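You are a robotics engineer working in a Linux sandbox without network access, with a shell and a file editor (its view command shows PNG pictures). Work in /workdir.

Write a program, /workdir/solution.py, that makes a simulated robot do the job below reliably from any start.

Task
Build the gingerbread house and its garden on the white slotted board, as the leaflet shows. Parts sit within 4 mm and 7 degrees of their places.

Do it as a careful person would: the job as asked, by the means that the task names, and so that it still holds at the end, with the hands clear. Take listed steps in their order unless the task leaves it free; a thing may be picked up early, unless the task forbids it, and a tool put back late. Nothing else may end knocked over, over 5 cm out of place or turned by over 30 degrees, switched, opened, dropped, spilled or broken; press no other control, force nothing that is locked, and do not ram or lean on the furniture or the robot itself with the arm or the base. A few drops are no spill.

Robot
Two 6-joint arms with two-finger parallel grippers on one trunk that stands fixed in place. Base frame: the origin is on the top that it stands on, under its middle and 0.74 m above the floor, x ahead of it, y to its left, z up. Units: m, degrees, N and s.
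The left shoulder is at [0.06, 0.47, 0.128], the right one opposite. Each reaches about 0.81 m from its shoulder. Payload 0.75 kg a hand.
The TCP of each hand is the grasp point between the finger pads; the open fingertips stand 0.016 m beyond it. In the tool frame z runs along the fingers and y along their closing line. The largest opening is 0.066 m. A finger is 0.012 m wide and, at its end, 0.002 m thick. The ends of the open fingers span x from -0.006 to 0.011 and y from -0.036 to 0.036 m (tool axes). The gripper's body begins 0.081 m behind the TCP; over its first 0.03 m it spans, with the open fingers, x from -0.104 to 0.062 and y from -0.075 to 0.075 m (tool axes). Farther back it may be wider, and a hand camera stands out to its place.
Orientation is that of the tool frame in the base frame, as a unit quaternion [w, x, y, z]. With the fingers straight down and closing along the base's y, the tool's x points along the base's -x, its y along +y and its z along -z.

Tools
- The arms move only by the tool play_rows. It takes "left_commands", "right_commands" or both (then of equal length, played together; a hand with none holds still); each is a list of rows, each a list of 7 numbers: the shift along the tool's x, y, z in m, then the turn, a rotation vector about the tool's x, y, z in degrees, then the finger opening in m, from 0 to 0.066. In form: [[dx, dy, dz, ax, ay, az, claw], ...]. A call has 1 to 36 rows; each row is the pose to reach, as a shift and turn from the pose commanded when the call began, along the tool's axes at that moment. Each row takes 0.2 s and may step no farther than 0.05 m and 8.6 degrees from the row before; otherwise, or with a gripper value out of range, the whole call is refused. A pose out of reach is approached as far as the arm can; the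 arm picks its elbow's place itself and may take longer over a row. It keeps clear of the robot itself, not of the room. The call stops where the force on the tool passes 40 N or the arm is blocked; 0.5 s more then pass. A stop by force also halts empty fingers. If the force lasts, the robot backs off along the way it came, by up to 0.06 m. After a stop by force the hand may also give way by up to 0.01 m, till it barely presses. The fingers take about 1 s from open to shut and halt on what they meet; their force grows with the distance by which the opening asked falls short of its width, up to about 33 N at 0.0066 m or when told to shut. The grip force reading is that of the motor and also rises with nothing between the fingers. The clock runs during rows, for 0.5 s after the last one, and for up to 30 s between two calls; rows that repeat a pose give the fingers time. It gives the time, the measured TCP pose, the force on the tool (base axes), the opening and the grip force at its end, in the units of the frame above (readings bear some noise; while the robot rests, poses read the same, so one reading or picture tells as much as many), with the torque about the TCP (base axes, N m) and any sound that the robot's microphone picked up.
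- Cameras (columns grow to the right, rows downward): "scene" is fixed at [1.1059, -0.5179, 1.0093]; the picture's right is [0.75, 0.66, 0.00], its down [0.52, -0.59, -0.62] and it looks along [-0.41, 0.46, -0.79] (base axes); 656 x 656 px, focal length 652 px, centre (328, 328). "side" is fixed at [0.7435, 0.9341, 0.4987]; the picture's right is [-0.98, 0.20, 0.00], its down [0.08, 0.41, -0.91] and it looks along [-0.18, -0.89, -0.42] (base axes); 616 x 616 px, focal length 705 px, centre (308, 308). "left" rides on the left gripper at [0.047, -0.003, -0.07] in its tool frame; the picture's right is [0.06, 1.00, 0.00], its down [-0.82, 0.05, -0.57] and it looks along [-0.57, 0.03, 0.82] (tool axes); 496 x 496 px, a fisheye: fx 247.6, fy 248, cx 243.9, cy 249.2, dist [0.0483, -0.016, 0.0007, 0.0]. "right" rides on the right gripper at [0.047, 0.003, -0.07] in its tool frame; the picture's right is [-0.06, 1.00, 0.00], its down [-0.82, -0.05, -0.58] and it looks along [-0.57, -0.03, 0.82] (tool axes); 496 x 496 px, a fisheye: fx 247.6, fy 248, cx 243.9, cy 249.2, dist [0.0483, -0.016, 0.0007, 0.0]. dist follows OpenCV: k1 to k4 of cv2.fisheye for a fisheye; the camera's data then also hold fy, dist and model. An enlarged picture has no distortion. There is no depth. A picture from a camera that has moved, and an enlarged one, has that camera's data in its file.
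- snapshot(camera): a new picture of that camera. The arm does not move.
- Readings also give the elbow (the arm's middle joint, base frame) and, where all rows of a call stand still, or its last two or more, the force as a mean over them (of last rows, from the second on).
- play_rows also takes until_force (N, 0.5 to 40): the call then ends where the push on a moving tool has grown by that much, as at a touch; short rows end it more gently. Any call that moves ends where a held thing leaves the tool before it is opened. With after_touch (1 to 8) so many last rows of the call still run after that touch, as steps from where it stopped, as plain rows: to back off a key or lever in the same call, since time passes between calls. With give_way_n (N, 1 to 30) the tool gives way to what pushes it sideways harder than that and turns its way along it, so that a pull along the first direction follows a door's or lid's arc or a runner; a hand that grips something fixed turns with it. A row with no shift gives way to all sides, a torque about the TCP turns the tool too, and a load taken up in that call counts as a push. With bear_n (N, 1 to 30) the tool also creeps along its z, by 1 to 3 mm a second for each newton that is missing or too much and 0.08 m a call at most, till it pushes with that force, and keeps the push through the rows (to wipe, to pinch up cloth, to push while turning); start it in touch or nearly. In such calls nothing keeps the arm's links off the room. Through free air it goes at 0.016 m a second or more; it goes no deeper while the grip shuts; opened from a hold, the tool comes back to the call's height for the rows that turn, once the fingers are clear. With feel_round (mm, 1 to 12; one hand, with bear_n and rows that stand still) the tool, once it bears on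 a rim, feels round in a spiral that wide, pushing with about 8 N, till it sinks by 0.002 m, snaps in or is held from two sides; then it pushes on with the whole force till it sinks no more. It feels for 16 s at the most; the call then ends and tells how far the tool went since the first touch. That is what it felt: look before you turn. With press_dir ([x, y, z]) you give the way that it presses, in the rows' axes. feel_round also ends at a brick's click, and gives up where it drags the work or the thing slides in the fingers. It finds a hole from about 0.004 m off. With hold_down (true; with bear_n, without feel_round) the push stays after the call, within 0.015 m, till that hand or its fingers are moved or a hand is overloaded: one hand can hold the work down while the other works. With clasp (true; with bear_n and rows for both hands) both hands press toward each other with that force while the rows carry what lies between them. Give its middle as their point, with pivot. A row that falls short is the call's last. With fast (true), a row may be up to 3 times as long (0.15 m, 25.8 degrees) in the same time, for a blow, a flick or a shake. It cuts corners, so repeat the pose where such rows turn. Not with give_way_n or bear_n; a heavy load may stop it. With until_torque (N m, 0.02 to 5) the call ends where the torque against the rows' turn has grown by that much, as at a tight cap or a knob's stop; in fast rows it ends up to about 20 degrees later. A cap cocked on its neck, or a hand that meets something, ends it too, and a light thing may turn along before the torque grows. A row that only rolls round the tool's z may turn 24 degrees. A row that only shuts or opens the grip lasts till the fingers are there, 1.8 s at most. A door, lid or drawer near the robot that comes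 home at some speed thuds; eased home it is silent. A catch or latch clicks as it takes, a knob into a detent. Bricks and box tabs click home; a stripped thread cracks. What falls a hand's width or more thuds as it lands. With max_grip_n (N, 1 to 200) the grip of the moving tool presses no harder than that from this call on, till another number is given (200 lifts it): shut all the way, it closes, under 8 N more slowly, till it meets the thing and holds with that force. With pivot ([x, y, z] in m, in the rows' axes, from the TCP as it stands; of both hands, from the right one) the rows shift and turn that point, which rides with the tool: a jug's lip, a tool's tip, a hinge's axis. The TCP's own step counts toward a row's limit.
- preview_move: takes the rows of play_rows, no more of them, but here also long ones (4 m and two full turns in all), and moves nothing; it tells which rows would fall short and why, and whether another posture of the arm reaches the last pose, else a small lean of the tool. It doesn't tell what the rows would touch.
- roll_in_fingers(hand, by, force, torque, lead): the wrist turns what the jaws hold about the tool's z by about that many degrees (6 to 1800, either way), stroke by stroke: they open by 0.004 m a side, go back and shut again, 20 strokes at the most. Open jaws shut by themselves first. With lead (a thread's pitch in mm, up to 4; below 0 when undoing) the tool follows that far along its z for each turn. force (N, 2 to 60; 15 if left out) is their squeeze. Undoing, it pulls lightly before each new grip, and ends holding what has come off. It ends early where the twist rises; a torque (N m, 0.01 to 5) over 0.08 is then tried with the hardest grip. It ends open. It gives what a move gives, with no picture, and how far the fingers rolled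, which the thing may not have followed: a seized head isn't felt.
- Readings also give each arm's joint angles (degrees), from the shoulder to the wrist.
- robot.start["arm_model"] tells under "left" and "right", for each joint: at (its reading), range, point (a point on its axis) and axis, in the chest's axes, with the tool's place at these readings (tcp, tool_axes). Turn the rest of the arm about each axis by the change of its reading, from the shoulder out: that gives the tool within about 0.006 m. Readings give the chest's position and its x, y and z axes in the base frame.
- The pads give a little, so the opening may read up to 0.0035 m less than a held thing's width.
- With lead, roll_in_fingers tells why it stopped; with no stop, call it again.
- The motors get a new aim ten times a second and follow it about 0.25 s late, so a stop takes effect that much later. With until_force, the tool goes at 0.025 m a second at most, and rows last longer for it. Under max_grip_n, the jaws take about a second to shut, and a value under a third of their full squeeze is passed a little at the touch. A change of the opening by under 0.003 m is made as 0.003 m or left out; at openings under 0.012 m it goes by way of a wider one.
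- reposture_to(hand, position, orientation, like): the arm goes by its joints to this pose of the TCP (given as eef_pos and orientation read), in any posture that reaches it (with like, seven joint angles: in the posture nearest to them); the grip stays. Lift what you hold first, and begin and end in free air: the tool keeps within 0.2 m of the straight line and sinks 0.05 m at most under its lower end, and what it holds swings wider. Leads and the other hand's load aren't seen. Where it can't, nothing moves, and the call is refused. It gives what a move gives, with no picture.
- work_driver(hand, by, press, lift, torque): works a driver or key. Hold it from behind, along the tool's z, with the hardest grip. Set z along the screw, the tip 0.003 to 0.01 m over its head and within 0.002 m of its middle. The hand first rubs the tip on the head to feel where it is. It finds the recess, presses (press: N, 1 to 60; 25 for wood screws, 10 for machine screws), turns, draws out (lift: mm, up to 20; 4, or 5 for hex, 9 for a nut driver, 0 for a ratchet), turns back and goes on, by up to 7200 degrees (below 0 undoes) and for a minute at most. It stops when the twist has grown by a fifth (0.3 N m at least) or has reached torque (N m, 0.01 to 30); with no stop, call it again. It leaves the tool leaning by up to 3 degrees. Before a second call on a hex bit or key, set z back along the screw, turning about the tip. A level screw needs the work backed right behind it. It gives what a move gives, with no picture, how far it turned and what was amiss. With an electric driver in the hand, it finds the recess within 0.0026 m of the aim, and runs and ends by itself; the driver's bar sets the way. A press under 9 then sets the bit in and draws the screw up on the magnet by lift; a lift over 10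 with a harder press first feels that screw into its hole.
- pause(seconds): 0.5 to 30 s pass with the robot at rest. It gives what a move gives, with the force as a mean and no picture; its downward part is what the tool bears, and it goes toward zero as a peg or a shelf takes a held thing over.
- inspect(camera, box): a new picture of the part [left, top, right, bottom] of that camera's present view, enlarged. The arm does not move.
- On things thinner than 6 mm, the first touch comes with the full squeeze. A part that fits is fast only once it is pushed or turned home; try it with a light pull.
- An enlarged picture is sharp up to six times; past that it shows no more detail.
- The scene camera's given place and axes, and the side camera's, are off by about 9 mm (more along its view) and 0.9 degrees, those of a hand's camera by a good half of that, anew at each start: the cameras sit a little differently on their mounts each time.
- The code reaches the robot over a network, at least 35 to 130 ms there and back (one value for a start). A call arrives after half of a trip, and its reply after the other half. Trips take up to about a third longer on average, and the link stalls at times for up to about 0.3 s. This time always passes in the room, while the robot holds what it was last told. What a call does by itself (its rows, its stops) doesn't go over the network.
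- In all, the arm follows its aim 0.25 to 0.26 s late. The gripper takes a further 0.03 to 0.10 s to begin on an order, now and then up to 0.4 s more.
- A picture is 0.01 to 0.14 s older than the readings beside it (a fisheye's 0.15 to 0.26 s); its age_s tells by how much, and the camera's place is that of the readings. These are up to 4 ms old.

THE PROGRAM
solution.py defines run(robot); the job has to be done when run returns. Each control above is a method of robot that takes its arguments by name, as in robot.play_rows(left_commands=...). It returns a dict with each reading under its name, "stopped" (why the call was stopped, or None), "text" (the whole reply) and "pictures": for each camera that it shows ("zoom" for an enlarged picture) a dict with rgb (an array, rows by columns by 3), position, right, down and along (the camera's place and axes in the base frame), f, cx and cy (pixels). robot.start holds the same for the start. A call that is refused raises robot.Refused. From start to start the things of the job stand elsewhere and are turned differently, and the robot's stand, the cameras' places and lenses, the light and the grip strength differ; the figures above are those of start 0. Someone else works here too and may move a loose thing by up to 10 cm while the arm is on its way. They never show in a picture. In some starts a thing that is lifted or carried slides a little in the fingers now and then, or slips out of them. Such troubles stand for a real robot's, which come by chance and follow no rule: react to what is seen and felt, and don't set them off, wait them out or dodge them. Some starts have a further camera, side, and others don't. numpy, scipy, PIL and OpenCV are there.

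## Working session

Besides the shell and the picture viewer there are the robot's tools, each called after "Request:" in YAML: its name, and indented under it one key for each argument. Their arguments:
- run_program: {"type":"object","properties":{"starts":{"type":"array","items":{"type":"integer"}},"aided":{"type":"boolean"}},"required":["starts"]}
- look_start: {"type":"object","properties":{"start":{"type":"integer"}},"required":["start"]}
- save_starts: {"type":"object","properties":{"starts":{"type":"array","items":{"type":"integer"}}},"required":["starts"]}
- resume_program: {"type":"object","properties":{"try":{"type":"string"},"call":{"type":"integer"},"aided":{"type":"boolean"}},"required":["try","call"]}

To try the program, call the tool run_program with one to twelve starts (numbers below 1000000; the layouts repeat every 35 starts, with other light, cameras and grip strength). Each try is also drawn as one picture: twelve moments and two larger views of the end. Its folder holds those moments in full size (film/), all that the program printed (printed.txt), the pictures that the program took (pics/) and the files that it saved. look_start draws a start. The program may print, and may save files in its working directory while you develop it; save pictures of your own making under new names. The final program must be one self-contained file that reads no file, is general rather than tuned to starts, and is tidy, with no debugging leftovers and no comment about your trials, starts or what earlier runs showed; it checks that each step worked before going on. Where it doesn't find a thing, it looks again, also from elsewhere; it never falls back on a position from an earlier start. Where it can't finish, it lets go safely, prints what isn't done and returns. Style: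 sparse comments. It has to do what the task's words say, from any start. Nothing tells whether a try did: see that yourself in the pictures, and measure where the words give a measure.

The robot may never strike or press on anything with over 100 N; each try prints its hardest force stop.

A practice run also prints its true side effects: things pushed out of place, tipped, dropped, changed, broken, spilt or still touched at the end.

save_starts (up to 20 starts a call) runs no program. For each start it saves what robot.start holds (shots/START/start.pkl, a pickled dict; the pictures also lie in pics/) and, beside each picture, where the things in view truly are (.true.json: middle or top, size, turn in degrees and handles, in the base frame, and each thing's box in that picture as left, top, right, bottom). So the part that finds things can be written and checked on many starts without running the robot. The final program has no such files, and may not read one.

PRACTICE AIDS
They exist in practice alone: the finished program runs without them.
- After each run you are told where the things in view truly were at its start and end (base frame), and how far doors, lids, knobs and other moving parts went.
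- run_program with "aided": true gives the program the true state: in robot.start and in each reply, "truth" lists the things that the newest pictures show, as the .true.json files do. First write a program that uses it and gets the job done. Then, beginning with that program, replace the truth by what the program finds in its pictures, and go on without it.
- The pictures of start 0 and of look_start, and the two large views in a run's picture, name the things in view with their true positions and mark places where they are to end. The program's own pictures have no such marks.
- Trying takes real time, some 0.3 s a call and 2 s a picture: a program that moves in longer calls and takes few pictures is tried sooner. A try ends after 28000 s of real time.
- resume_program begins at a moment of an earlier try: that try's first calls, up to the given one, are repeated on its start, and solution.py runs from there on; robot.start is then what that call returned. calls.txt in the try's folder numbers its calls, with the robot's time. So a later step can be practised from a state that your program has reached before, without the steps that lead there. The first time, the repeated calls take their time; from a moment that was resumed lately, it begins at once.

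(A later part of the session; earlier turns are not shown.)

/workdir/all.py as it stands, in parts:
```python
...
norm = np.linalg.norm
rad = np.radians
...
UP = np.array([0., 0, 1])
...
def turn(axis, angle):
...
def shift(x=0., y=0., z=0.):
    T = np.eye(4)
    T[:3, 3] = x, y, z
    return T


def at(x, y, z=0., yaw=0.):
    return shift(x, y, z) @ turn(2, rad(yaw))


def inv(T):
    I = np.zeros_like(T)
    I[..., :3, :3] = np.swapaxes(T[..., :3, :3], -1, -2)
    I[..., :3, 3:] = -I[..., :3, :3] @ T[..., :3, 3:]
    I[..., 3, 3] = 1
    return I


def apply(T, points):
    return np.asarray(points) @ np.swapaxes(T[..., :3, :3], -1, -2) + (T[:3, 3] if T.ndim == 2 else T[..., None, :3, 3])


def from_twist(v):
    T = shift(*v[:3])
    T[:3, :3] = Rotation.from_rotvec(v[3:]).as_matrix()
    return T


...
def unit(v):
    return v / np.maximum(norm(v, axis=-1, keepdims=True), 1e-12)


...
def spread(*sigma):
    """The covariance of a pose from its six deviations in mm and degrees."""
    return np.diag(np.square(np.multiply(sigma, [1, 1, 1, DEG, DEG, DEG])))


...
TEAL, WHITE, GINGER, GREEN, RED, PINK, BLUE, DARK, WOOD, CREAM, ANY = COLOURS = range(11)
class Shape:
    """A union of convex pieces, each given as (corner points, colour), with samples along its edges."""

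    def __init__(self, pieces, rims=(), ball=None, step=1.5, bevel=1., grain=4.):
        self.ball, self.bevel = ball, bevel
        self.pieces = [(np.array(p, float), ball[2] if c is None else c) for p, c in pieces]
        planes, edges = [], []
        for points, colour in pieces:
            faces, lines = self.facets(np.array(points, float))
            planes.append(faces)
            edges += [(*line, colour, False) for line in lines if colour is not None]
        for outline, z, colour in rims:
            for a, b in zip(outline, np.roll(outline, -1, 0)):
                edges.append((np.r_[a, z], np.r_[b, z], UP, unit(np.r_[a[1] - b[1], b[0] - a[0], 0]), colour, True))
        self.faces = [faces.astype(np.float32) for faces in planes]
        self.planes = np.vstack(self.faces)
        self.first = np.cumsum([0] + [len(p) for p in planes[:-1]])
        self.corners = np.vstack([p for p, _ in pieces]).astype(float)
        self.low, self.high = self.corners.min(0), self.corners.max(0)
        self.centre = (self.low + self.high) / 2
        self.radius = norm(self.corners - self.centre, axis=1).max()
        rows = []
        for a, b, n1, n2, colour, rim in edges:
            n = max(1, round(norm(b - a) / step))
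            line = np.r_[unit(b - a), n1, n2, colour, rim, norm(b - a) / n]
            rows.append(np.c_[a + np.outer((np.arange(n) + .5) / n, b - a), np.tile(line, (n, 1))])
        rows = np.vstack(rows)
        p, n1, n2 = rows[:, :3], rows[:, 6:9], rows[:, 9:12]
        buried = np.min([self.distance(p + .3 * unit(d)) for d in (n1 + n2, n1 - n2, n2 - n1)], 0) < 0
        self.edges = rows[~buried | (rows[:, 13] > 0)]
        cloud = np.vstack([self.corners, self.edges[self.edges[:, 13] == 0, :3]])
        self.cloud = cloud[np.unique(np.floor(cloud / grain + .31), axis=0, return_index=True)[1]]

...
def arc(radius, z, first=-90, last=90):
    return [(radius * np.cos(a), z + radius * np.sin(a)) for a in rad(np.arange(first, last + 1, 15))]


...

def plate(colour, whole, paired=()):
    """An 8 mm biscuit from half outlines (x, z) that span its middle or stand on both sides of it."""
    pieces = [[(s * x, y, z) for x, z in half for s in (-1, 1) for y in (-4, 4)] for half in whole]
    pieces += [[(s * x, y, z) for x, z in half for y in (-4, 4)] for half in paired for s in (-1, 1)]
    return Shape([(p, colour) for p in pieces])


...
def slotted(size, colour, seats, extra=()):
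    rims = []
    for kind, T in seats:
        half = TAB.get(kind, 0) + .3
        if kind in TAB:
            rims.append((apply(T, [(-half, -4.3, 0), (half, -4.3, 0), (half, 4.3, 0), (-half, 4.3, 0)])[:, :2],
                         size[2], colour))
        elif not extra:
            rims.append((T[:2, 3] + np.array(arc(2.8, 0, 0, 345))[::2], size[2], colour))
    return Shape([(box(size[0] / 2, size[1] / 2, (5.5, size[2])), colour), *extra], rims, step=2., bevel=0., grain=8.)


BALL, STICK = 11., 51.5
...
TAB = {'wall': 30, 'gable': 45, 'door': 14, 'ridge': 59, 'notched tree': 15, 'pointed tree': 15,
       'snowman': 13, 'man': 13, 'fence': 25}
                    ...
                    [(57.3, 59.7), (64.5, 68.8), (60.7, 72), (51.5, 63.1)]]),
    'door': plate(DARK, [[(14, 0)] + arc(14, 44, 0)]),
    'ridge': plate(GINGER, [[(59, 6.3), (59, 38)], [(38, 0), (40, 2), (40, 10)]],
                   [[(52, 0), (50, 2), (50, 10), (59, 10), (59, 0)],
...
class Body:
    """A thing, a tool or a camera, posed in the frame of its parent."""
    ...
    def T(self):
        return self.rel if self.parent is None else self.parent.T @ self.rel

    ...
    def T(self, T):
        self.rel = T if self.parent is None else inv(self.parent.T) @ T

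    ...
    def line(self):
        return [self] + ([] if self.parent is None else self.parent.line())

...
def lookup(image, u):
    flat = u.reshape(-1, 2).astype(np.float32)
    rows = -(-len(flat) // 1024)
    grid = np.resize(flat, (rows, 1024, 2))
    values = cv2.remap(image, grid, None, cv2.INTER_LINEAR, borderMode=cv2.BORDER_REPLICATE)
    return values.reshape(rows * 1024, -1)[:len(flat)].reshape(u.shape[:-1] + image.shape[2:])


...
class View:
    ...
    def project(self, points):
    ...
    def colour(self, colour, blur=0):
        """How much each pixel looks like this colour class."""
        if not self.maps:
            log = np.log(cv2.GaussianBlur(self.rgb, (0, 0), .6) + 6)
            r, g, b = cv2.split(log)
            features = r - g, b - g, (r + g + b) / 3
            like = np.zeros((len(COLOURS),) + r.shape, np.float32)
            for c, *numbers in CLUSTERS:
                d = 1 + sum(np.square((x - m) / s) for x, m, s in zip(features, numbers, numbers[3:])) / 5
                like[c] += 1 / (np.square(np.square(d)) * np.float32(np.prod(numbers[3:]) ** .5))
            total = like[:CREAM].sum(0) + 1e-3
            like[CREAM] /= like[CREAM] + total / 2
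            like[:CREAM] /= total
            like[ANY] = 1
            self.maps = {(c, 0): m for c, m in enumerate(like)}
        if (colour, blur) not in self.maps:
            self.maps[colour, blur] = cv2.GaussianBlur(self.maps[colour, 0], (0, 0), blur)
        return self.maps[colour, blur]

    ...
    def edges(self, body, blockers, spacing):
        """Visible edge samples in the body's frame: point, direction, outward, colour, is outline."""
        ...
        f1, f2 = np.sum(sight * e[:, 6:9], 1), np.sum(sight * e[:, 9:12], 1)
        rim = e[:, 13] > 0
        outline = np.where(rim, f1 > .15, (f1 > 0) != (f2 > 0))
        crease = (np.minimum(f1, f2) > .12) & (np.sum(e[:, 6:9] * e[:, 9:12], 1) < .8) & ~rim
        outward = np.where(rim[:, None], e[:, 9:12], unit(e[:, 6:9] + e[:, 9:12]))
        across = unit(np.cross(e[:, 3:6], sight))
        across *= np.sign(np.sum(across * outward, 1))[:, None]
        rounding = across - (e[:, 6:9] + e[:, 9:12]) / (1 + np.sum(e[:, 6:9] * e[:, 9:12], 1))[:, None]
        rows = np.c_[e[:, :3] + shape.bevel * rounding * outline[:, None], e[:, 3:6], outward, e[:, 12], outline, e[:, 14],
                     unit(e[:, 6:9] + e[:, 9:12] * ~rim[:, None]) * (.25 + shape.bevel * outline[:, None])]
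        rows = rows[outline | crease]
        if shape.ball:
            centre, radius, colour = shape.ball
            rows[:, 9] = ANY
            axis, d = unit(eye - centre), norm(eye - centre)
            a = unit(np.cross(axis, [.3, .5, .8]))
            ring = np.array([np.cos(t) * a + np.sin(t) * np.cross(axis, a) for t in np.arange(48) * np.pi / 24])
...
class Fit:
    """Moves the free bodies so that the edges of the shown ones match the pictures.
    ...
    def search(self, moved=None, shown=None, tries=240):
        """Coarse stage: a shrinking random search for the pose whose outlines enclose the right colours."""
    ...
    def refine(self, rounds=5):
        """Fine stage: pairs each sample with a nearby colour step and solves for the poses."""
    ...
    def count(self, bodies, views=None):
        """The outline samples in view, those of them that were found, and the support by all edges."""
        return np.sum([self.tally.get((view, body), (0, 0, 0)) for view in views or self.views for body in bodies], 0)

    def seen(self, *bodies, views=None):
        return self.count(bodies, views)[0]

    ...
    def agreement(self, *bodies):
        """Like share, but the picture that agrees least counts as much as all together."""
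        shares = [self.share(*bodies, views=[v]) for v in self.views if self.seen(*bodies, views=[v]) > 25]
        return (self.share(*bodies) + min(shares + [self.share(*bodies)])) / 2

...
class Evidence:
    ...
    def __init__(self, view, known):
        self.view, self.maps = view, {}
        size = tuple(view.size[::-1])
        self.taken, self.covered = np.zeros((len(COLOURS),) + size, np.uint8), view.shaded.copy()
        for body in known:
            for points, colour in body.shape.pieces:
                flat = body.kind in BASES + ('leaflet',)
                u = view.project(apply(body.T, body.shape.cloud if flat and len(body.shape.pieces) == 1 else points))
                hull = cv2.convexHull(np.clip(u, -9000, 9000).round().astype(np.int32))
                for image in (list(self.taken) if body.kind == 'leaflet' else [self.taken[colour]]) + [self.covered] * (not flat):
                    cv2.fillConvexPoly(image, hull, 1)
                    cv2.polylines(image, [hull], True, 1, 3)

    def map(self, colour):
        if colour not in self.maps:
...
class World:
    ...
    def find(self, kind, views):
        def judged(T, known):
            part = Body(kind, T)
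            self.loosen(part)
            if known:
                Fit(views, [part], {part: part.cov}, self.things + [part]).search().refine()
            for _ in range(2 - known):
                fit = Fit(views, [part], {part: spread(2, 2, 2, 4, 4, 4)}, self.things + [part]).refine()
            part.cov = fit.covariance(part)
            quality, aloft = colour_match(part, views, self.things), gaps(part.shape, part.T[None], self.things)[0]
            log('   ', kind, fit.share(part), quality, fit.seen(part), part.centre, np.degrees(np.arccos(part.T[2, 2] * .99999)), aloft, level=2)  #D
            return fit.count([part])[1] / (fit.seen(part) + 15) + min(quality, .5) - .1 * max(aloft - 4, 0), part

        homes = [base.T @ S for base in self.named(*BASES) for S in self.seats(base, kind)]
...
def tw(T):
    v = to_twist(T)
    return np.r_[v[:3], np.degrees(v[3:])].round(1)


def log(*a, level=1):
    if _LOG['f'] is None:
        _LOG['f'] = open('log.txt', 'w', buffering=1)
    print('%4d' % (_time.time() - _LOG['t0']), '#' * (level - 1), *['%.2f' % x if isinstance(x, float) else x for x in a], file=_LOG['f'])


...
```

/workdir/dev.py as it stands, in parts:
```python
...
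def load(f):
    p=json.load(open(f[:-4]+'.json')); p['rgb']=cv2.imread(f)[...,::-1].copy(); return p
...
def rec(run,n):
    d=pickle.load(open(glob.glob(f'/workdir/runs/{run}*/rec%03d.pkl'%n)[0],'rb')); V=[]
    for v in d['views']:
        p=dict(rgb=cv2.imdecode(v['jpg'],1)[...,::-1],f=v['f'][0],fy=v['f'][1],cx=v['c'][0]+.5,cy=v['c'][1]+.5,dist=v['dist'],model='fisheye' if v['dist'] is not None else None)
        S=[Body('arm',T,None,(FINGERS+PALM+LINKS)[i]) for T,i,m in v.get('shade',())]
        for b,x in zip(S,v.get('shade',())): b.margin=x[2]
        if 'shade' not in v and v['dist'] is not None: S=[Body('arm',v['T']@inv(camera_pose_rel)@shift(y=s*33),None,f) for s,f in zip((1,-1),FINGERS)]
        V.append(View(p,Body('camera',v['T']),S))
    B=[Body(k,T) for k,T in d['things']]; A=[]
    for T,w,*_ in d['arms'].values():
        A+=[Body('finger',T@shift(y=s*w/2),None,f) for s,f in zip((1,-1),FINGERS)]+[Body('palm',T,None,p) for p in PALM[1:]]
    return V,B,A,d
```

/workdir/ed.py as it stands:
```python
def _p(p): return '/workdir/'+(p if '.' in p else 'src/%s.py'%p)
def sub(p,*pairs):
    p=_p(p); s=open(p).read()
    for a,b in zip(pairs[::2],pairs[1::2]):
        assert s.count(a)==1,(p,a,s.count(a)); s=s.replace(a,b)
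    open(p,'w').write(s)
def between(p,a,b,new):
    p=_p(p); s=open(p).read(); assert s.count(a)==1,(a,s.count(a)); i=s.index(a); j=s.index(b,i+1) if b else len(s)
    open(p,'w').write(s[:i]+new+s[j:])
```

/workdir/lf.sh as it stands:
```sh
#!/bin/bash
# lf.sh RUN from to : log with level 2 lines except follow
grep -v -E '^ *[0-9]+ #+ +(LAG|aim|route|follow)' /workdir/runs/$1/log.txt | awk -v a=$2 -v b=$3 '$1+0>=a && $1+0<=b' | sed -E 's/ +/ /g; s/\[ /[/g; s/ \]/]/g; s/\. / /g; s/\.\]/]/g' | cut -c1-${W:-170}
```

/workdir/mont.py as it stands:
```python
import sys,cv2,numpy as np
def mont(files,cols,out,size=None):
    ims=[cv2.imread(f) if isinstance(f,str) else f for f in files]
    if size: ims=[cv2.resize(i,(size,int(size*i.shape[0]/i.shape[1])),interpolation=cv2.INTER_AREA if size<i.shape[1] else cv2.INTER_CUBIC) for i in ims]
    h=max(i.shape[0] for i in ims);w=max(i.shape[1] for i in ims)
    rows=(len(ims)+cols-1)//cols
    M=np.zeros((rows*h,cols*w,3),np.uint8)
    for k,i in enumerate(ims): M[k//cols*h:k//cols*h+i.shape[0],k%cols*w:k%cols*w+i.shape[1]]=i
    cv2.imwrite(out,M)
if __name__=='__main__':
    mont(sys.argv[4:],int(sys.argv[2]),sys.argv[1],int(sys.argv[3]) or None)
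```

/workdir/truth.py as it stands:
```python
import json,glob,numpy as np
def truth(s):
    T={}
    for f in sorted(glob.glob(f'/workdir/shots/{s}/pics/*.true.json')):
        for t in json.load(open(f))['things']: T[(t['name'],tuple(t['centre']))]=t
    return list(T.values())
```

```bash
cd /workdir && cat t33.py; W=150 ./lf.sh 020_start181 0 99999 | grep -E 'red lollipop|seek' | head -40
```

```text
from dev import *
import re,dev
out=[]
def lg(*a,level=1):
    if a[0]=='find': out.append(a[2])
dev.log=lg
runs=sorted(glob.glob('runs/01[89]_*/'))[int(sys.argv[1])::2]
for r in runs:
    L=open(r+'log.txt').read().split('\n'); L=L[:next(i for i,l in enumerate(L) if 'CHECKPOINT survey' in l)]
    kinds=[]; txt=''
    for l in L:
        m=re.match(r' *\d+ +find (.*?) (-?[\d.]+) \[',l)
        if m: kinds.append((m[1],float(m[2])))
        m=re.match(r' *\d+ +seek .* rec (\d+)',l)
        if m:
            if any(v>.75 for k,v in kinds) or '149' in r and m[1] in('8','25','10'):
                V,B,A,d=rec(r[5:-1],int(m[1])); W=World.__new__(World)
                for b,p in zip(B,d['parents']):
                    if p>=0: b.attach(B[p])
                old=[]
                for k,v in kinds[::-1]:
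                    if v>.75: old.insert(0,B.pop())
                W.things=B; W.lost=[Body(k,at(500,300 if 'lol' in k else -300)) for k,v in kinds]
                for k,v in kinds:
                    n=len(W.things); W.find(k,V)
                    e=min([norm(o.centre-W.things[-1].centre) for o in old if o.kind==k]+[99]) if len(W.things)>n else -1
                    txt+=' %s %.2f>%.2f/%d'%(k[:3],v,out[-1],e)
            kinds=[]
    print(r[14:17],txt,flush=True)
 95 seek [539.59 -325.44 11.7] ['blue lollipop', 'red lollipop', 'green lollipop'] rec 5
 129 # red lollipop 0.78 -0.45 80.00 [498.65 196.28 35.04] 2.06 -4.52
 129 # red lollipop 0.14 -0.60 82.00 [508.78 269.42 36.92] 0.32 -5.00
 129 # red lollipop 0.74 0.05 85.00 [518.34 345.25 35.19] 2.09 -4.65
 129 # red lollipop 0.35 -0.00 14.00 [565.02 -79.33 36.52] 0.83 -7.08
 129 # red lollipop 0.04 -0.51 86.00 [532.07 267.2 30.81] 0.86 -3.80
 135 # red lollipop 0.60 0.06 94.00 [514.75 354.81 36.99] 26.15 -2.57
 135 # red lollipop 0.61 0.04 106.00 [522.14 335.77 38.15] 32.52 0.06
 135 # red lollipop 0.61 0.05 97.00 [514.54 355.2 37.51] 28.01 -2.17
 135 find red lollipop 0.70 [518.8 344.2 4.4 -2.2 0.7 82.4] 2.09
 136 seek [534.22 267.15 30.85] ['red lollipop'] rec 8
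 149 glimpse red lollipop 0.45 [519.42 387.62 17.43]
 161 # red lollipop 0.12 -0.57 92.00 [507.97 273.25 36.25] 2.85 -5.72
 161 # red lollipop 0.66 0.15 88.00 [518.24 345.4 35.16] 1.50 -4.61
 161 # red lollipop 0.00 0.00 0 [563.56 -79.74 36.85] 0.26 -6.75
 161 # red lollipop 0.03 -0.34 76.00 [534.53 267.08 30.92] 0.27 -3.68
 165 # red lollipop 0.47 0.18 89.00 [517.05 356.24 38.07] 30.25 -0.79
 165 # red lollipop 0.48 0.18 90.00 [519.18 357.69 38.94] 35.15 2.10
 165 # red lollipop 0.48 0.18 92.00 [519.46 357.63 39.08] 35.19 2.04
 165 find red lollipop 0.73 [518.6 344.7 4.3 -1.6 0.3 82.3] 1.50
 165 seek [519.42 387.62 17.43] ['red lollipop'] rec 11
 171 glimpse red lollipop 0.37 [483.26 381.22 27.49]
 171 glimpse red lollipop 0.57 [501.73 390.39 17.83]
 182 # red lollipop 0.11 -0.59 82.00 [508.95 269.74 36.63] 1.52 -5.15
 183 # red lollipop 0.73 0.07 85.00 [518.11 345.73 35.08] 0.75 -4.76
 183 # red lollipop 0.35 -0.00 14.00 [564.2 -79.64 35.9] 0.46 -6.81
 183 # red lollipop 0.06 -0.52 86.00 [532.52 267.97 30.69] 1.70 -3.93
 188 # red lollipop 0.52 0.05 129.00 [537.93 346.77 49.84] 74.70 3.22
 188 # red lollipop 0.58 0.07 99.00 [514.18 356.13 37.87] 31.07 -0.68
 188 # red lollipop 0.56 0.07 96.00 [514.61 354.81 37.17] 26.84 -2.66
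 188 find red lollipop 0.71 [518.3 345.4 4.2 -0.8 0.1 82.3] 0.75
 188 seek [534.22 267.15 30.85] ['red lollipop'] rec 14
 199 # red lollipop 0.14 -0.59 99.00 [508.76 269.7 35.66] 2.03 -5.02
 199 # red lollipop 0.69 0.00 106.00 [518.18 345.59 35.1] 1.66 -4.55
 199 # red lollipop 0.16 -0.13 34.00 [563.78 -80.73 37.22] 0.55 -6.63
 199 # red lollipop 0.05 -0.54 106.00 [532.44 267.9 30.72] 1.63 -3.90
 206 # red lollipop 0.60 0.04 116.00 [516.43 357.54 38.47] 33.67 0.41
 207 # red lollipop 0.59 0.03 111.00 [517.12 356.29 37.63] 29.34 -1.16
 207 # red lollipop 0.59 0.03 113.00 [516.2 356.68 37.92] 31.03 -0.56
 207 find red lollipop 0.62 [518.7 344.8 4.3 -1.8 0.3 82.3] 1.66
```

```bash
cd /workdir && cat > p.py <<'E'
from dev import *
V,B,A,d=rec('020_start181',8)
p=Body('red lollipop',shift(518.8,344.2,4.4)@from_twist(np.r_[0,0,0,rad([-2.2,.7,82.4])]))
ims=[];ims2=[]
for v in V:
    c=apply(p.T,(0,0,STICK)); u=v.project(c); h=45*v.f[0]/norm(c-v.camera.T[:3,3]); S=400; k=S/2/h
    M=np.array([[k,0,S/2-k*u[0]],[0,k,S/2-k*u[1]]]); im=cv2.warpAffine(v.rgb[...,::-1].astype(np.uint8),M,(S,S),flags=cv2.INTER_CUBIC)
    r=v.edges(p,B+[p],6/k)
    for w in v.project(apply(p.T,r[:,:3])): cv2.circle(im,tuple(np.round((M@[*w,1])).astype(int)),1,(255,0,255),-1)
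    ims.append(im); ims2.append(cv2.warpAffine((np.dstack([v.colour(GINGER),v.colour(PINK),v.colour(RED)])*255).astype(np.uint8),M,(S,S)))
    uu=u+np.array([(0,0),(1,0),(-1,0),(0,1),(0,-1),(1,1),(-1,-1)])*h/45*5
    px=lookup(v.rgb,uu); L=np.log(px+6); print(np.c_[px,L[:,0]-L[:,1],L[:,2]-L[:,1],L.mean(1)])
cv2.imwrite('v/a.png',np.vstack([np.hstack(ims),np.hstack(ims2)]))
E
python3 p.py
```

```text
[[252.46 140.23 115.21   0.57  -0.19   5.11]
 [253.59 157.28 136.25   0.46  -0.14   5.2 ]
 [252.41  79.34  54.98   1.11  -0.34   4.7 ]
 [250.56  86.5   64.5    1.02  -0.27   4.78]
 [255.   112.95  88.49   0.79  -0.23   4.96]
 [252.    99.    76.5    0.9   -0.24   4.87]
 [239.94  69.25  42.62   1.18  -0.44   4.57]]
[[249.02 102.98  77.09   0.85  -0.27   4.88]
 [255.    76.09  48.94   1.16  -0.4    4.66]
 [250.71 123.    97.32   0.69  -0.22   5.02]
 [254.17 146.74 119.86   0.53  -0.19   5.14]
 [249.75  74.    49.     1.16  -0.37   4.64]
 [252.44  81.23  55.51   1.09  -0.35   4.71]
 [249.38  75.    48.     1.15  -0.41   4.64]]
[[195.81  43.42  19.92   1.41  -0.65   4.15]
 [170.45  33.22  12.86   1.5   -0.73   3.93]
 [202.2   43.61  20.5    1.43  -0.63   4.17]
 [133.62  35.88  20.76   1.2   -0.45   3.99]
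 [253.58 167.05 128.75   0.41  -0.25   5.21]
 [107.57  30.54  15.56   1.13  -0.53   3.8 ]
 [229.05  59.48  31.74   1.28  -0.55   4.42]]
```

View /workdir/v/a.png

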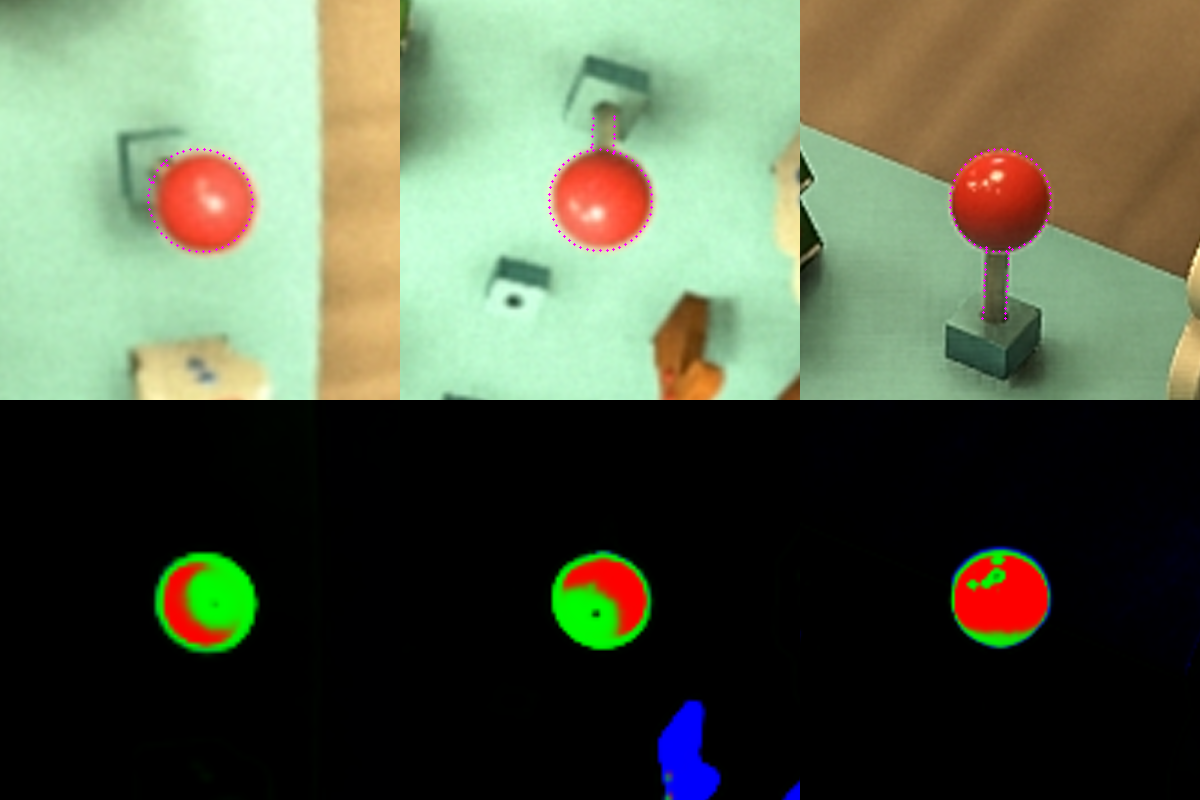

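```bash
cd /workdir && W=150 ./lf.sh 020_start181 0 99999 | grep -E 'find red|seek|TROUBLE' | tail -22; W=150 ./lf.sh 020_start181 0 99999 | grep -B8 -E 'find red lollipop 0.96' | head -12
```

```text
 95 seek [539.59 -325.44 11.7] ['blue lollipop', 'red lollipop', 'green lollipop'] rec 5
 135 find red lollipop 0.70 [518.8 344.2 4.4 -2.2 0.7 82.4] 2.09
 136 seek [534.22 267.15 30.85] ['red lollipop'] rec 8
 165 find red lollipop 0.73 [518.6 344.7 4.3 -1.6 0.3 82.3] 1.50
 165 seek [519.42 387.62 17.43] ['red lollipop'] rec 11
 188 find red lollipop 0.71 [518.3 345.4 4.2 -0.8 0.1 82.3] 0.75
 188 seek [534.22 267.15 30.85] ['red lollipop'] rec 14
 207 find red lollipop 0.62 [518.7 344.8 4.3 -1.8 0.3 82.3] 1.66
 207 seek [534.22 267.15 30.85] ['red lollipop'] rec 16
 229 find red lollipop 0.67 [518.5 345 4.6 -1.2 0.2 82.4] 1.10
 230 seek [534.22 267.15 30.85] ['red lollipop'] rec 18
 254 find red lollipop 0.66 [518.3 345.4 4.7 -0.5 0.1 82.3] 0.50
 254 seek [534.22 267.15 30.85] ['red lollipop'] rec 20
 283 find red lollipop 0.42 [602 -182.8 21.2 105.4 44.7 -112.4] 89.40
 283 seek [511.88 -27.96 12.75] ['red lollipop'] rec 23
 353 seek [493.01 152.27 17.1] ['red lollipop'] rec 28
 922 find red lollipop 0.96 [412.9 639 55.9 33.5 146.8 -11.2] 149.76
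 923 seek [534.22 267.15 30.85] [] rec 74
1688 TROUBLE step Awkward('the blue lollipop sits badly in the hand') call 542 at ['step', 'fetch', 'set_aside', 'fit_in', 'destination']
1971 TROUBLE step Missing(<<run_path>.Body object at 0x7fb58cf990d0>) red lollipop call 618 at ['step', 'fetch', 'set_aside', 'pick']
1997 find red lollipop 0.77 [459.9 563.9 5.1 -1.3 -3.7 88] 3.57
1997 seek [426.51 631.5 28.84] [] rec 126
 918 observe h share 0.81 363 rec 73
 919 # red lollipop 0.07 -0.60 39.00 [455.5 489.35 35.91] 0.29 -5.32
 920 # red lollipop 0.84 0.28 35.00 [458.69 564.41 35.86] 0.27 -5.25
 920 # red lollipop 0.27 -0.43 12.00 [488.84 -257.78 36.77] 0.34 -6.82
 920 # red lollipop 0.07 -0.59 105.00 [534.43 267.3 30.6] 1.75 -0.27
 922 # red lollipop 0.80 0.70 12.00 [429.25 645.05 20.94] 119.81 -0.24
 922 # red lollipop 0.76 0.66 14.00 [424 645.07 19.43] 122.82 -2.57
 922 # red lollipop 0.81 0.64 13.00 [426.51 631.5 29.29] 149.76 0.57
 922 find red lollipop 0.96 [412.9 639 55.9 33.5 146.8 -11.2] 149.76
```

```bash
cd /workdir && cat > p.py <<'E'
from ed import *
# rims in any plane; door icing
sub('a_geom',
"""        for outline, z, colour in rims:
            for a, b in zip(outline, np.roll(outline, -1, 0)):
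                edges.append((np.r_[a, z], np.r_[b, z], UP, unit(np.r_[a[1] - b[1], b[0] - a[0], 0]), colour, True))
""","""        for outline, T, colour in rims:
            outline = apply(T, np.c_[outline, np.zeros(len(outline))])
            for a, b in zip(outline, np.roll(outline, -1, 0)):
                edges.append((a, b, T[:3, 2], unit(np.cross(T[:3, 2], b - a)), colour, True))
""",
'''    """A union of convex pieces, each given as (corner points, colour), with samples along its edges."""
''','''    """A union of convex pieces, each given as (corner points, colour), with samples along its edges.

    Rims are the outlines of slots or icing on its faces: (polygon, the plane's frame, the colour round it).
    """
''',
"def plate(colour, whole, paired=()):","def plate(colour, whole, paired=(), icing=()):",
"""    return Shape([(p, colour) for p in pieces])
""","""    rims = [(outline, at(0, 0, 0, a) @ turn(0, rad(90)) @ shift(z=4.4), colour) for outline in icing for a in (0, 180)]
    return Shape([(p, colour) for p in pieces], rims)
""",
"""        half = TAB.get(kind, 0) + .3
        if kind in TAB:
            rims.append((apply(T, [(-half, -4.3, 0), (half, -4.3, 0), (half, 4.3, 0), (-half, 4.3, 0)])[:, :2],
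                         size[2], colour))
        elif not extra:
            rims.append((T[:2, 3] + np.array(arc(2.8, 0, 0, 345))[::2], size[2], colour))
""","""        half, top = TAB.get(kind, 0) + .3, T @ shift(z=size[2] - T[2, 3])
        if kind in TAB:
            rims.append(([(-half, -4.3), (half, -4.3), (half, 4.3), (-half, 4.3)], top, colour))
        elif not extra:
            rims.append((arc(2.8, 0, 0, 345)[::2], top, colour))
""",
"""    'door': plate(DARK, [[(14, 0)] + arc(14, 44, 0)]),
""","""    'door': plate(DARK, [[(14, 0)] + arc(14, 44, 0)],
                  icing=[[(10.1, 15), (12.3, 15)] + arc(12.3, 44, 0, 180) + [(-12.3, 15), (-10.1, 15)] + arc(10.1, 44, 0, 180)[::-1]]),
""")
sub('b_vision',
"""            like[ANY] = 1
""","""            like[RED] += .7 * like[PINK]
            like[ANY] = 1
""",
"e[:, :3] + shape.bevel * rounding * outline[:, None],","e[:, :3] + shape.bevel * rounding * (outline & ~rim)[:, None],",
)
sub('c_find',
"""                    cv2.polylines(image, [hull], True, 1, 3)
""","""                    cv2.polylines(image, [hull], True, 1, 3)
        self.taken[[RED, PINK]] = self.taken[RED] | self.taken[PINK]
""")
sub('f_world',
"""            return fit.count([part])[1] / (fit.seen(part) + 15) + min(quality, .5) - .1 * max(aloft - 4, 0), part
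""","""            doubts = .1 * max(aloft - 4, 0) + .3 * (sum(fit.seen(part, views=[v]) > 5 for v in views) < 2)
            return fit.count([part])[1] / (fit.seen(part) + 15) + min(quality, .5) - doubts, part
""")
E
python3 p.py && cat > t36.py <<'E'
# refit recorded door observations
from dev import *
import re
for r in sorted(glob.glob('runs/020*/'))+sorted(glob.glob('runs/019*/'))[:4]:
    txt=''
    for l in open(r+'log.txt'):
        m=re.search(r'observe (\w+) .*\| door ([\d.]+)/(\d+) \[(.*?)\].*rec (\d+)',l)
        if not m or len(txt)>400: continue
        V,B,A,d=rec(r[5:-1],int(m[5])); p=[b for b in B if b.kind=='door'][0]
        old=np.array(m[4].split(),float); T0=p.T
        p.T=p.T@inv(from_twist(np.r_[old[:3],rad(old[3:])])); T1=p.T
        f=Fit(V,[p],{p:spread(1.5,1,2.5,2,2,1)},B).search().refine()
        t=tw(inv(T1)@p.T)
        txt+=' | %s %s>%.2f y%.0f>%.0f z%.0f>%.0f'%(m[1],m[2],f.agreement(p),old[1],t[1],old[2],t[2])
    print(r[14:17],txt,flush=True)
E
python3 t36.py
```

```text
175  | h 0.81>0.93 y-0>-0 z-0>-3 | hs 0.92>0.90 y0>0 z-0>-1 | hs 0.86>0.71 y-0>-1 z-1>-1
176  | h 0.91>0.89 y0>-0 z-0>-2 | hs 0.90>0.81 y-0>-0 z0>0 | hs 0.90>0.83 y-0>0 z0>-0 | hs 0.57>0.74 y2>-0 z-1>-1
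177  | h 0.92>0.92 y-0>-0 z-0>-2 | hs 0.92>0.86 y1>1 z-1>-0 | hs 0.54>0.65 y0>0 z-0>2
180  | h 0.79>0.86 y0>0 z-0>-2 | hs 0.80>0.72 y-0>-0 z0>0 | hs 0.90>0.76 y0>-0 z1>1 | hs 0.78>0.70 y-2>-2 z1>1 | hs 0.41>0.71 y-0>0 z0>-0 | shhsss 0.61>0.58 y0>1 z-0>0
181  | h 0.81>0.93 y-0>-0 z-0>-3 | hs 0.80>0.81 y-0>0 z1>-5 | hs 0.54>0.73 y1>-0 z1>0
182  | h 0.92>0.92 y0>-0 z-0>-2 | hs 0.92>0.92 y-1>-1 z-1>-0 | hs 0.62>0.57 y-0>-0 z-0>0
183  | h 0.64>0.57 y-0>-1 z-0>-3 | hs 0.66>0.42 y-1>1 z-6>-4 | hs 0.75>0.48 y-3>0 z-5>-1
195  | h 0.88>0.89 y0>-0 z-0>-2 | hs 0.89>0.84 y-3>-1 z0>0 | hs 0.84>0.82 y2>2 z-0>-0 | hs 0.81>0.88 y0>-1 z-1>-2
142  | h 0.93>0.92 y-0>-0 z-0>-2 | hs 0.89>0.81 y0>0 z-0>-0 | hs 0.67>0.65 y-2>-0 z-1>-0
143  | h 0.81>0.81 y-0>-0 z-0>-1 | hs 0.90>0.78 y-1>-1 z1>1 | hs 0.90>0.77 y-0>0 z0>0 | hs 0.86>0.76 y1>1 z0>0 | hs 0.62>0.69 y5>1 z3>-2 | h 0.80>0.80 y0>0 z-0>-0 | ssss 0.28>0.00 y-3>-0 z0>0
144  | h 0.79>0.92 y-0>-0 z-0>-3 | hs 0.70>0.69 y-0>-0 z-2>-2 | hs 0.70>0.67 y-2>0 z2>1
145  | h 0.82>0.92 y-0>-0 z-0>-3 | hs 0.94>0.79 y1>1 z-0>-0 | hs 0.88>0.79 y-0>-0 z0>0 | hs 0.66>0.71 y-2>0 z3>-2
```

```bash
cd /workdir && for s in 175 176 181; do grep -E 'observe.*\| door' runs/020_start$s/log.txt | grep -o 'rec [0-9]*' | tr '\n' ' '; echo; done; cat > p.py <<'E'
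from dev import *
import re
ims=[]
for r in sorted(glob.glob('runs/020*/'))[:6]:
    L=[m for l in open(r+'log.txt') for m in [re.search(r'observe (\w+) .*\| door .*rec (\d+)',l)] if m]
    for m,k in ((L[0],0),(L[1],0),(L[1],1),(L[-1],1)):
        V,B,A,d=rec(r[5:-1],int(m[2])); p=[b for b in B if b.kind=='door'][0]; v=V[min(k,len(V)-1)]
        s=np.sign(apply(inv(p.T),v.camera.T[:3,3])[1])
        X,Z=np.meshgrid(np.arange(-18,18,1/6),np.arange(64,-2,-1/6))
        u=v.project(apply(p.T,np.stack([X,X*0+s*4,Z],-1).reshape(-1,3))).reshape(X.shape+(2,))
        im=np.clip(lookup(v.rgb,u)[...,::-1]**.7*5.5,0,255).astype(np.uint8).copy()
        for z in range(0,61,10): cv2.line(im,(0,(64-z)*6),(8,(64-z)*6),(0,255,255))
        for q in [(10.1, 15), (12.3, 15)] + arc(12.3, 44, 0, 180) + [(-12.3, 15), (-10.1, 15)] + arc(10.1, 44, 0, 180)+arc(14,44,0,180)+[(14,0),(-14,0)]: cv2.circle(im,(int((q[0]+18)*6),int((64-q[1])*6)),1,(255,0,255),-1)
        ims.append(im)
cv2.imwrite('v/a.png',np.vstack([np.hstack(ims[i:i+8]) for i in range(0,24,8)]))
E
python3 p.py
```

```text
rec 33 rec 34 rec 35 
rec 36 rec 37 rec 38 rec 39 
rec 53 rec 54 rec 55 
```

View /workdir/v/a.png

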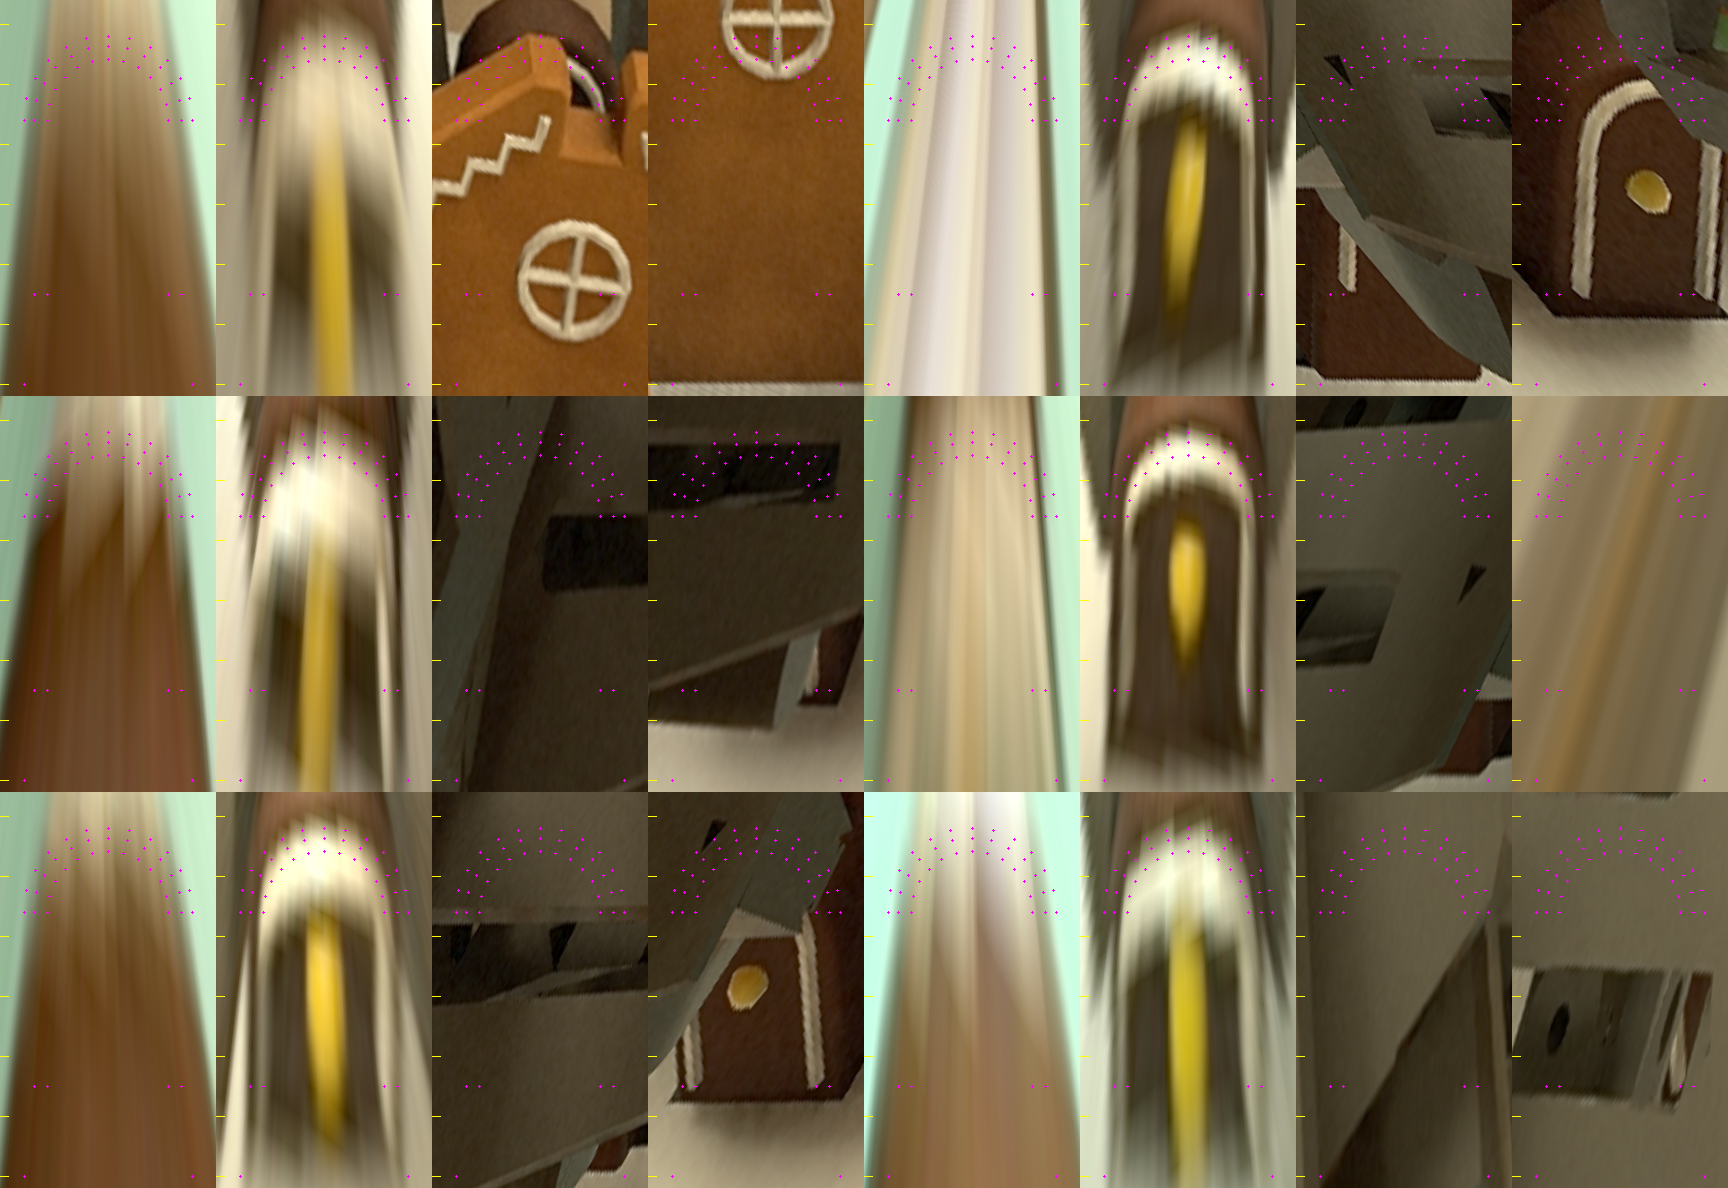

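```bash
cd /workdir && cat > p.py <<'E'
from dev import *
import re
ims=[]
def rect(v,T):
    s=np.sign(apply(inv(T),v.camera.T[:3,3])[1])
    X,Z=np.meshgrid(np.arange(-18,18,1/6),np.arange(64,-2,-1/6))
    u=v.project(apply(T,np.stack([X,X*0+s*4,Z],-1).reshape(-1,3))).reshape(X.shape+(2,))
    im=np.clip(lookup(v.rgb,u)[...,::-1]**.7*5.5,0,255).astype(np.uint8).copy()
    for z in range(0,61,10): cv2.line(im,(0,(64-z)*6),(8,(64-z)*6),(0,255,255))
    for q in [(10.1, 15), (12.3, 15)] + arc(12.3, 44, 0, 180) + [(-12.3, 15), (-10.1, 15)] + arc(10.1, 44, 0, 180)+arc(14,44,0,180)+[(14,0),(-14,0)]: cv2.circle(im,(int((q[0]+18)*6),int((64-q[1])*6)),1,(255,0,255),-1)
    return im
C=[]
for r in sorted(glob.glob('runs/020*/'))[:8]:
    for n in range(4,45,1):
        try: d=pickle.load(open(r+'rec%03d.pkl'%n,'rb'))
        except Exception: continue
        T=[t for k,t in d['things'] if k=='door'][0]
        for i,v in enumerate(d['views']):
            e=apply(inv(T),v['T'][:3,3])-[0,0,35]; p=apply(inv(v['T']),apply(T,(0,0,35))); u=p[:2]/p[2]*v['f']+v['c']
            if p[2]>0 and (u>60).all() and (u<2*v['c']-60).all(): C.append((abs(e[1])/norm(e)*v['f'][0]/norm(e),r,n,i))
C.sort(reverse=True)
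for s,r,n,i in C[:16]:
    V,B,A,d=rec(r[5:-1],n); im=rect(V[i],[b for b in B if b.kind=='door'][0].T); cv2.putText(im,'%s %d'%(r[14:17],n),(20,20),0,.6,(0,255,255),1); ims.append(im)
cv2.imwrite('v/a.png',np.vstack([np.hstack(ims[i:i+8]) for i in range(0,16,8)]))
E
python3 p.py
```

```text
(no output)
```

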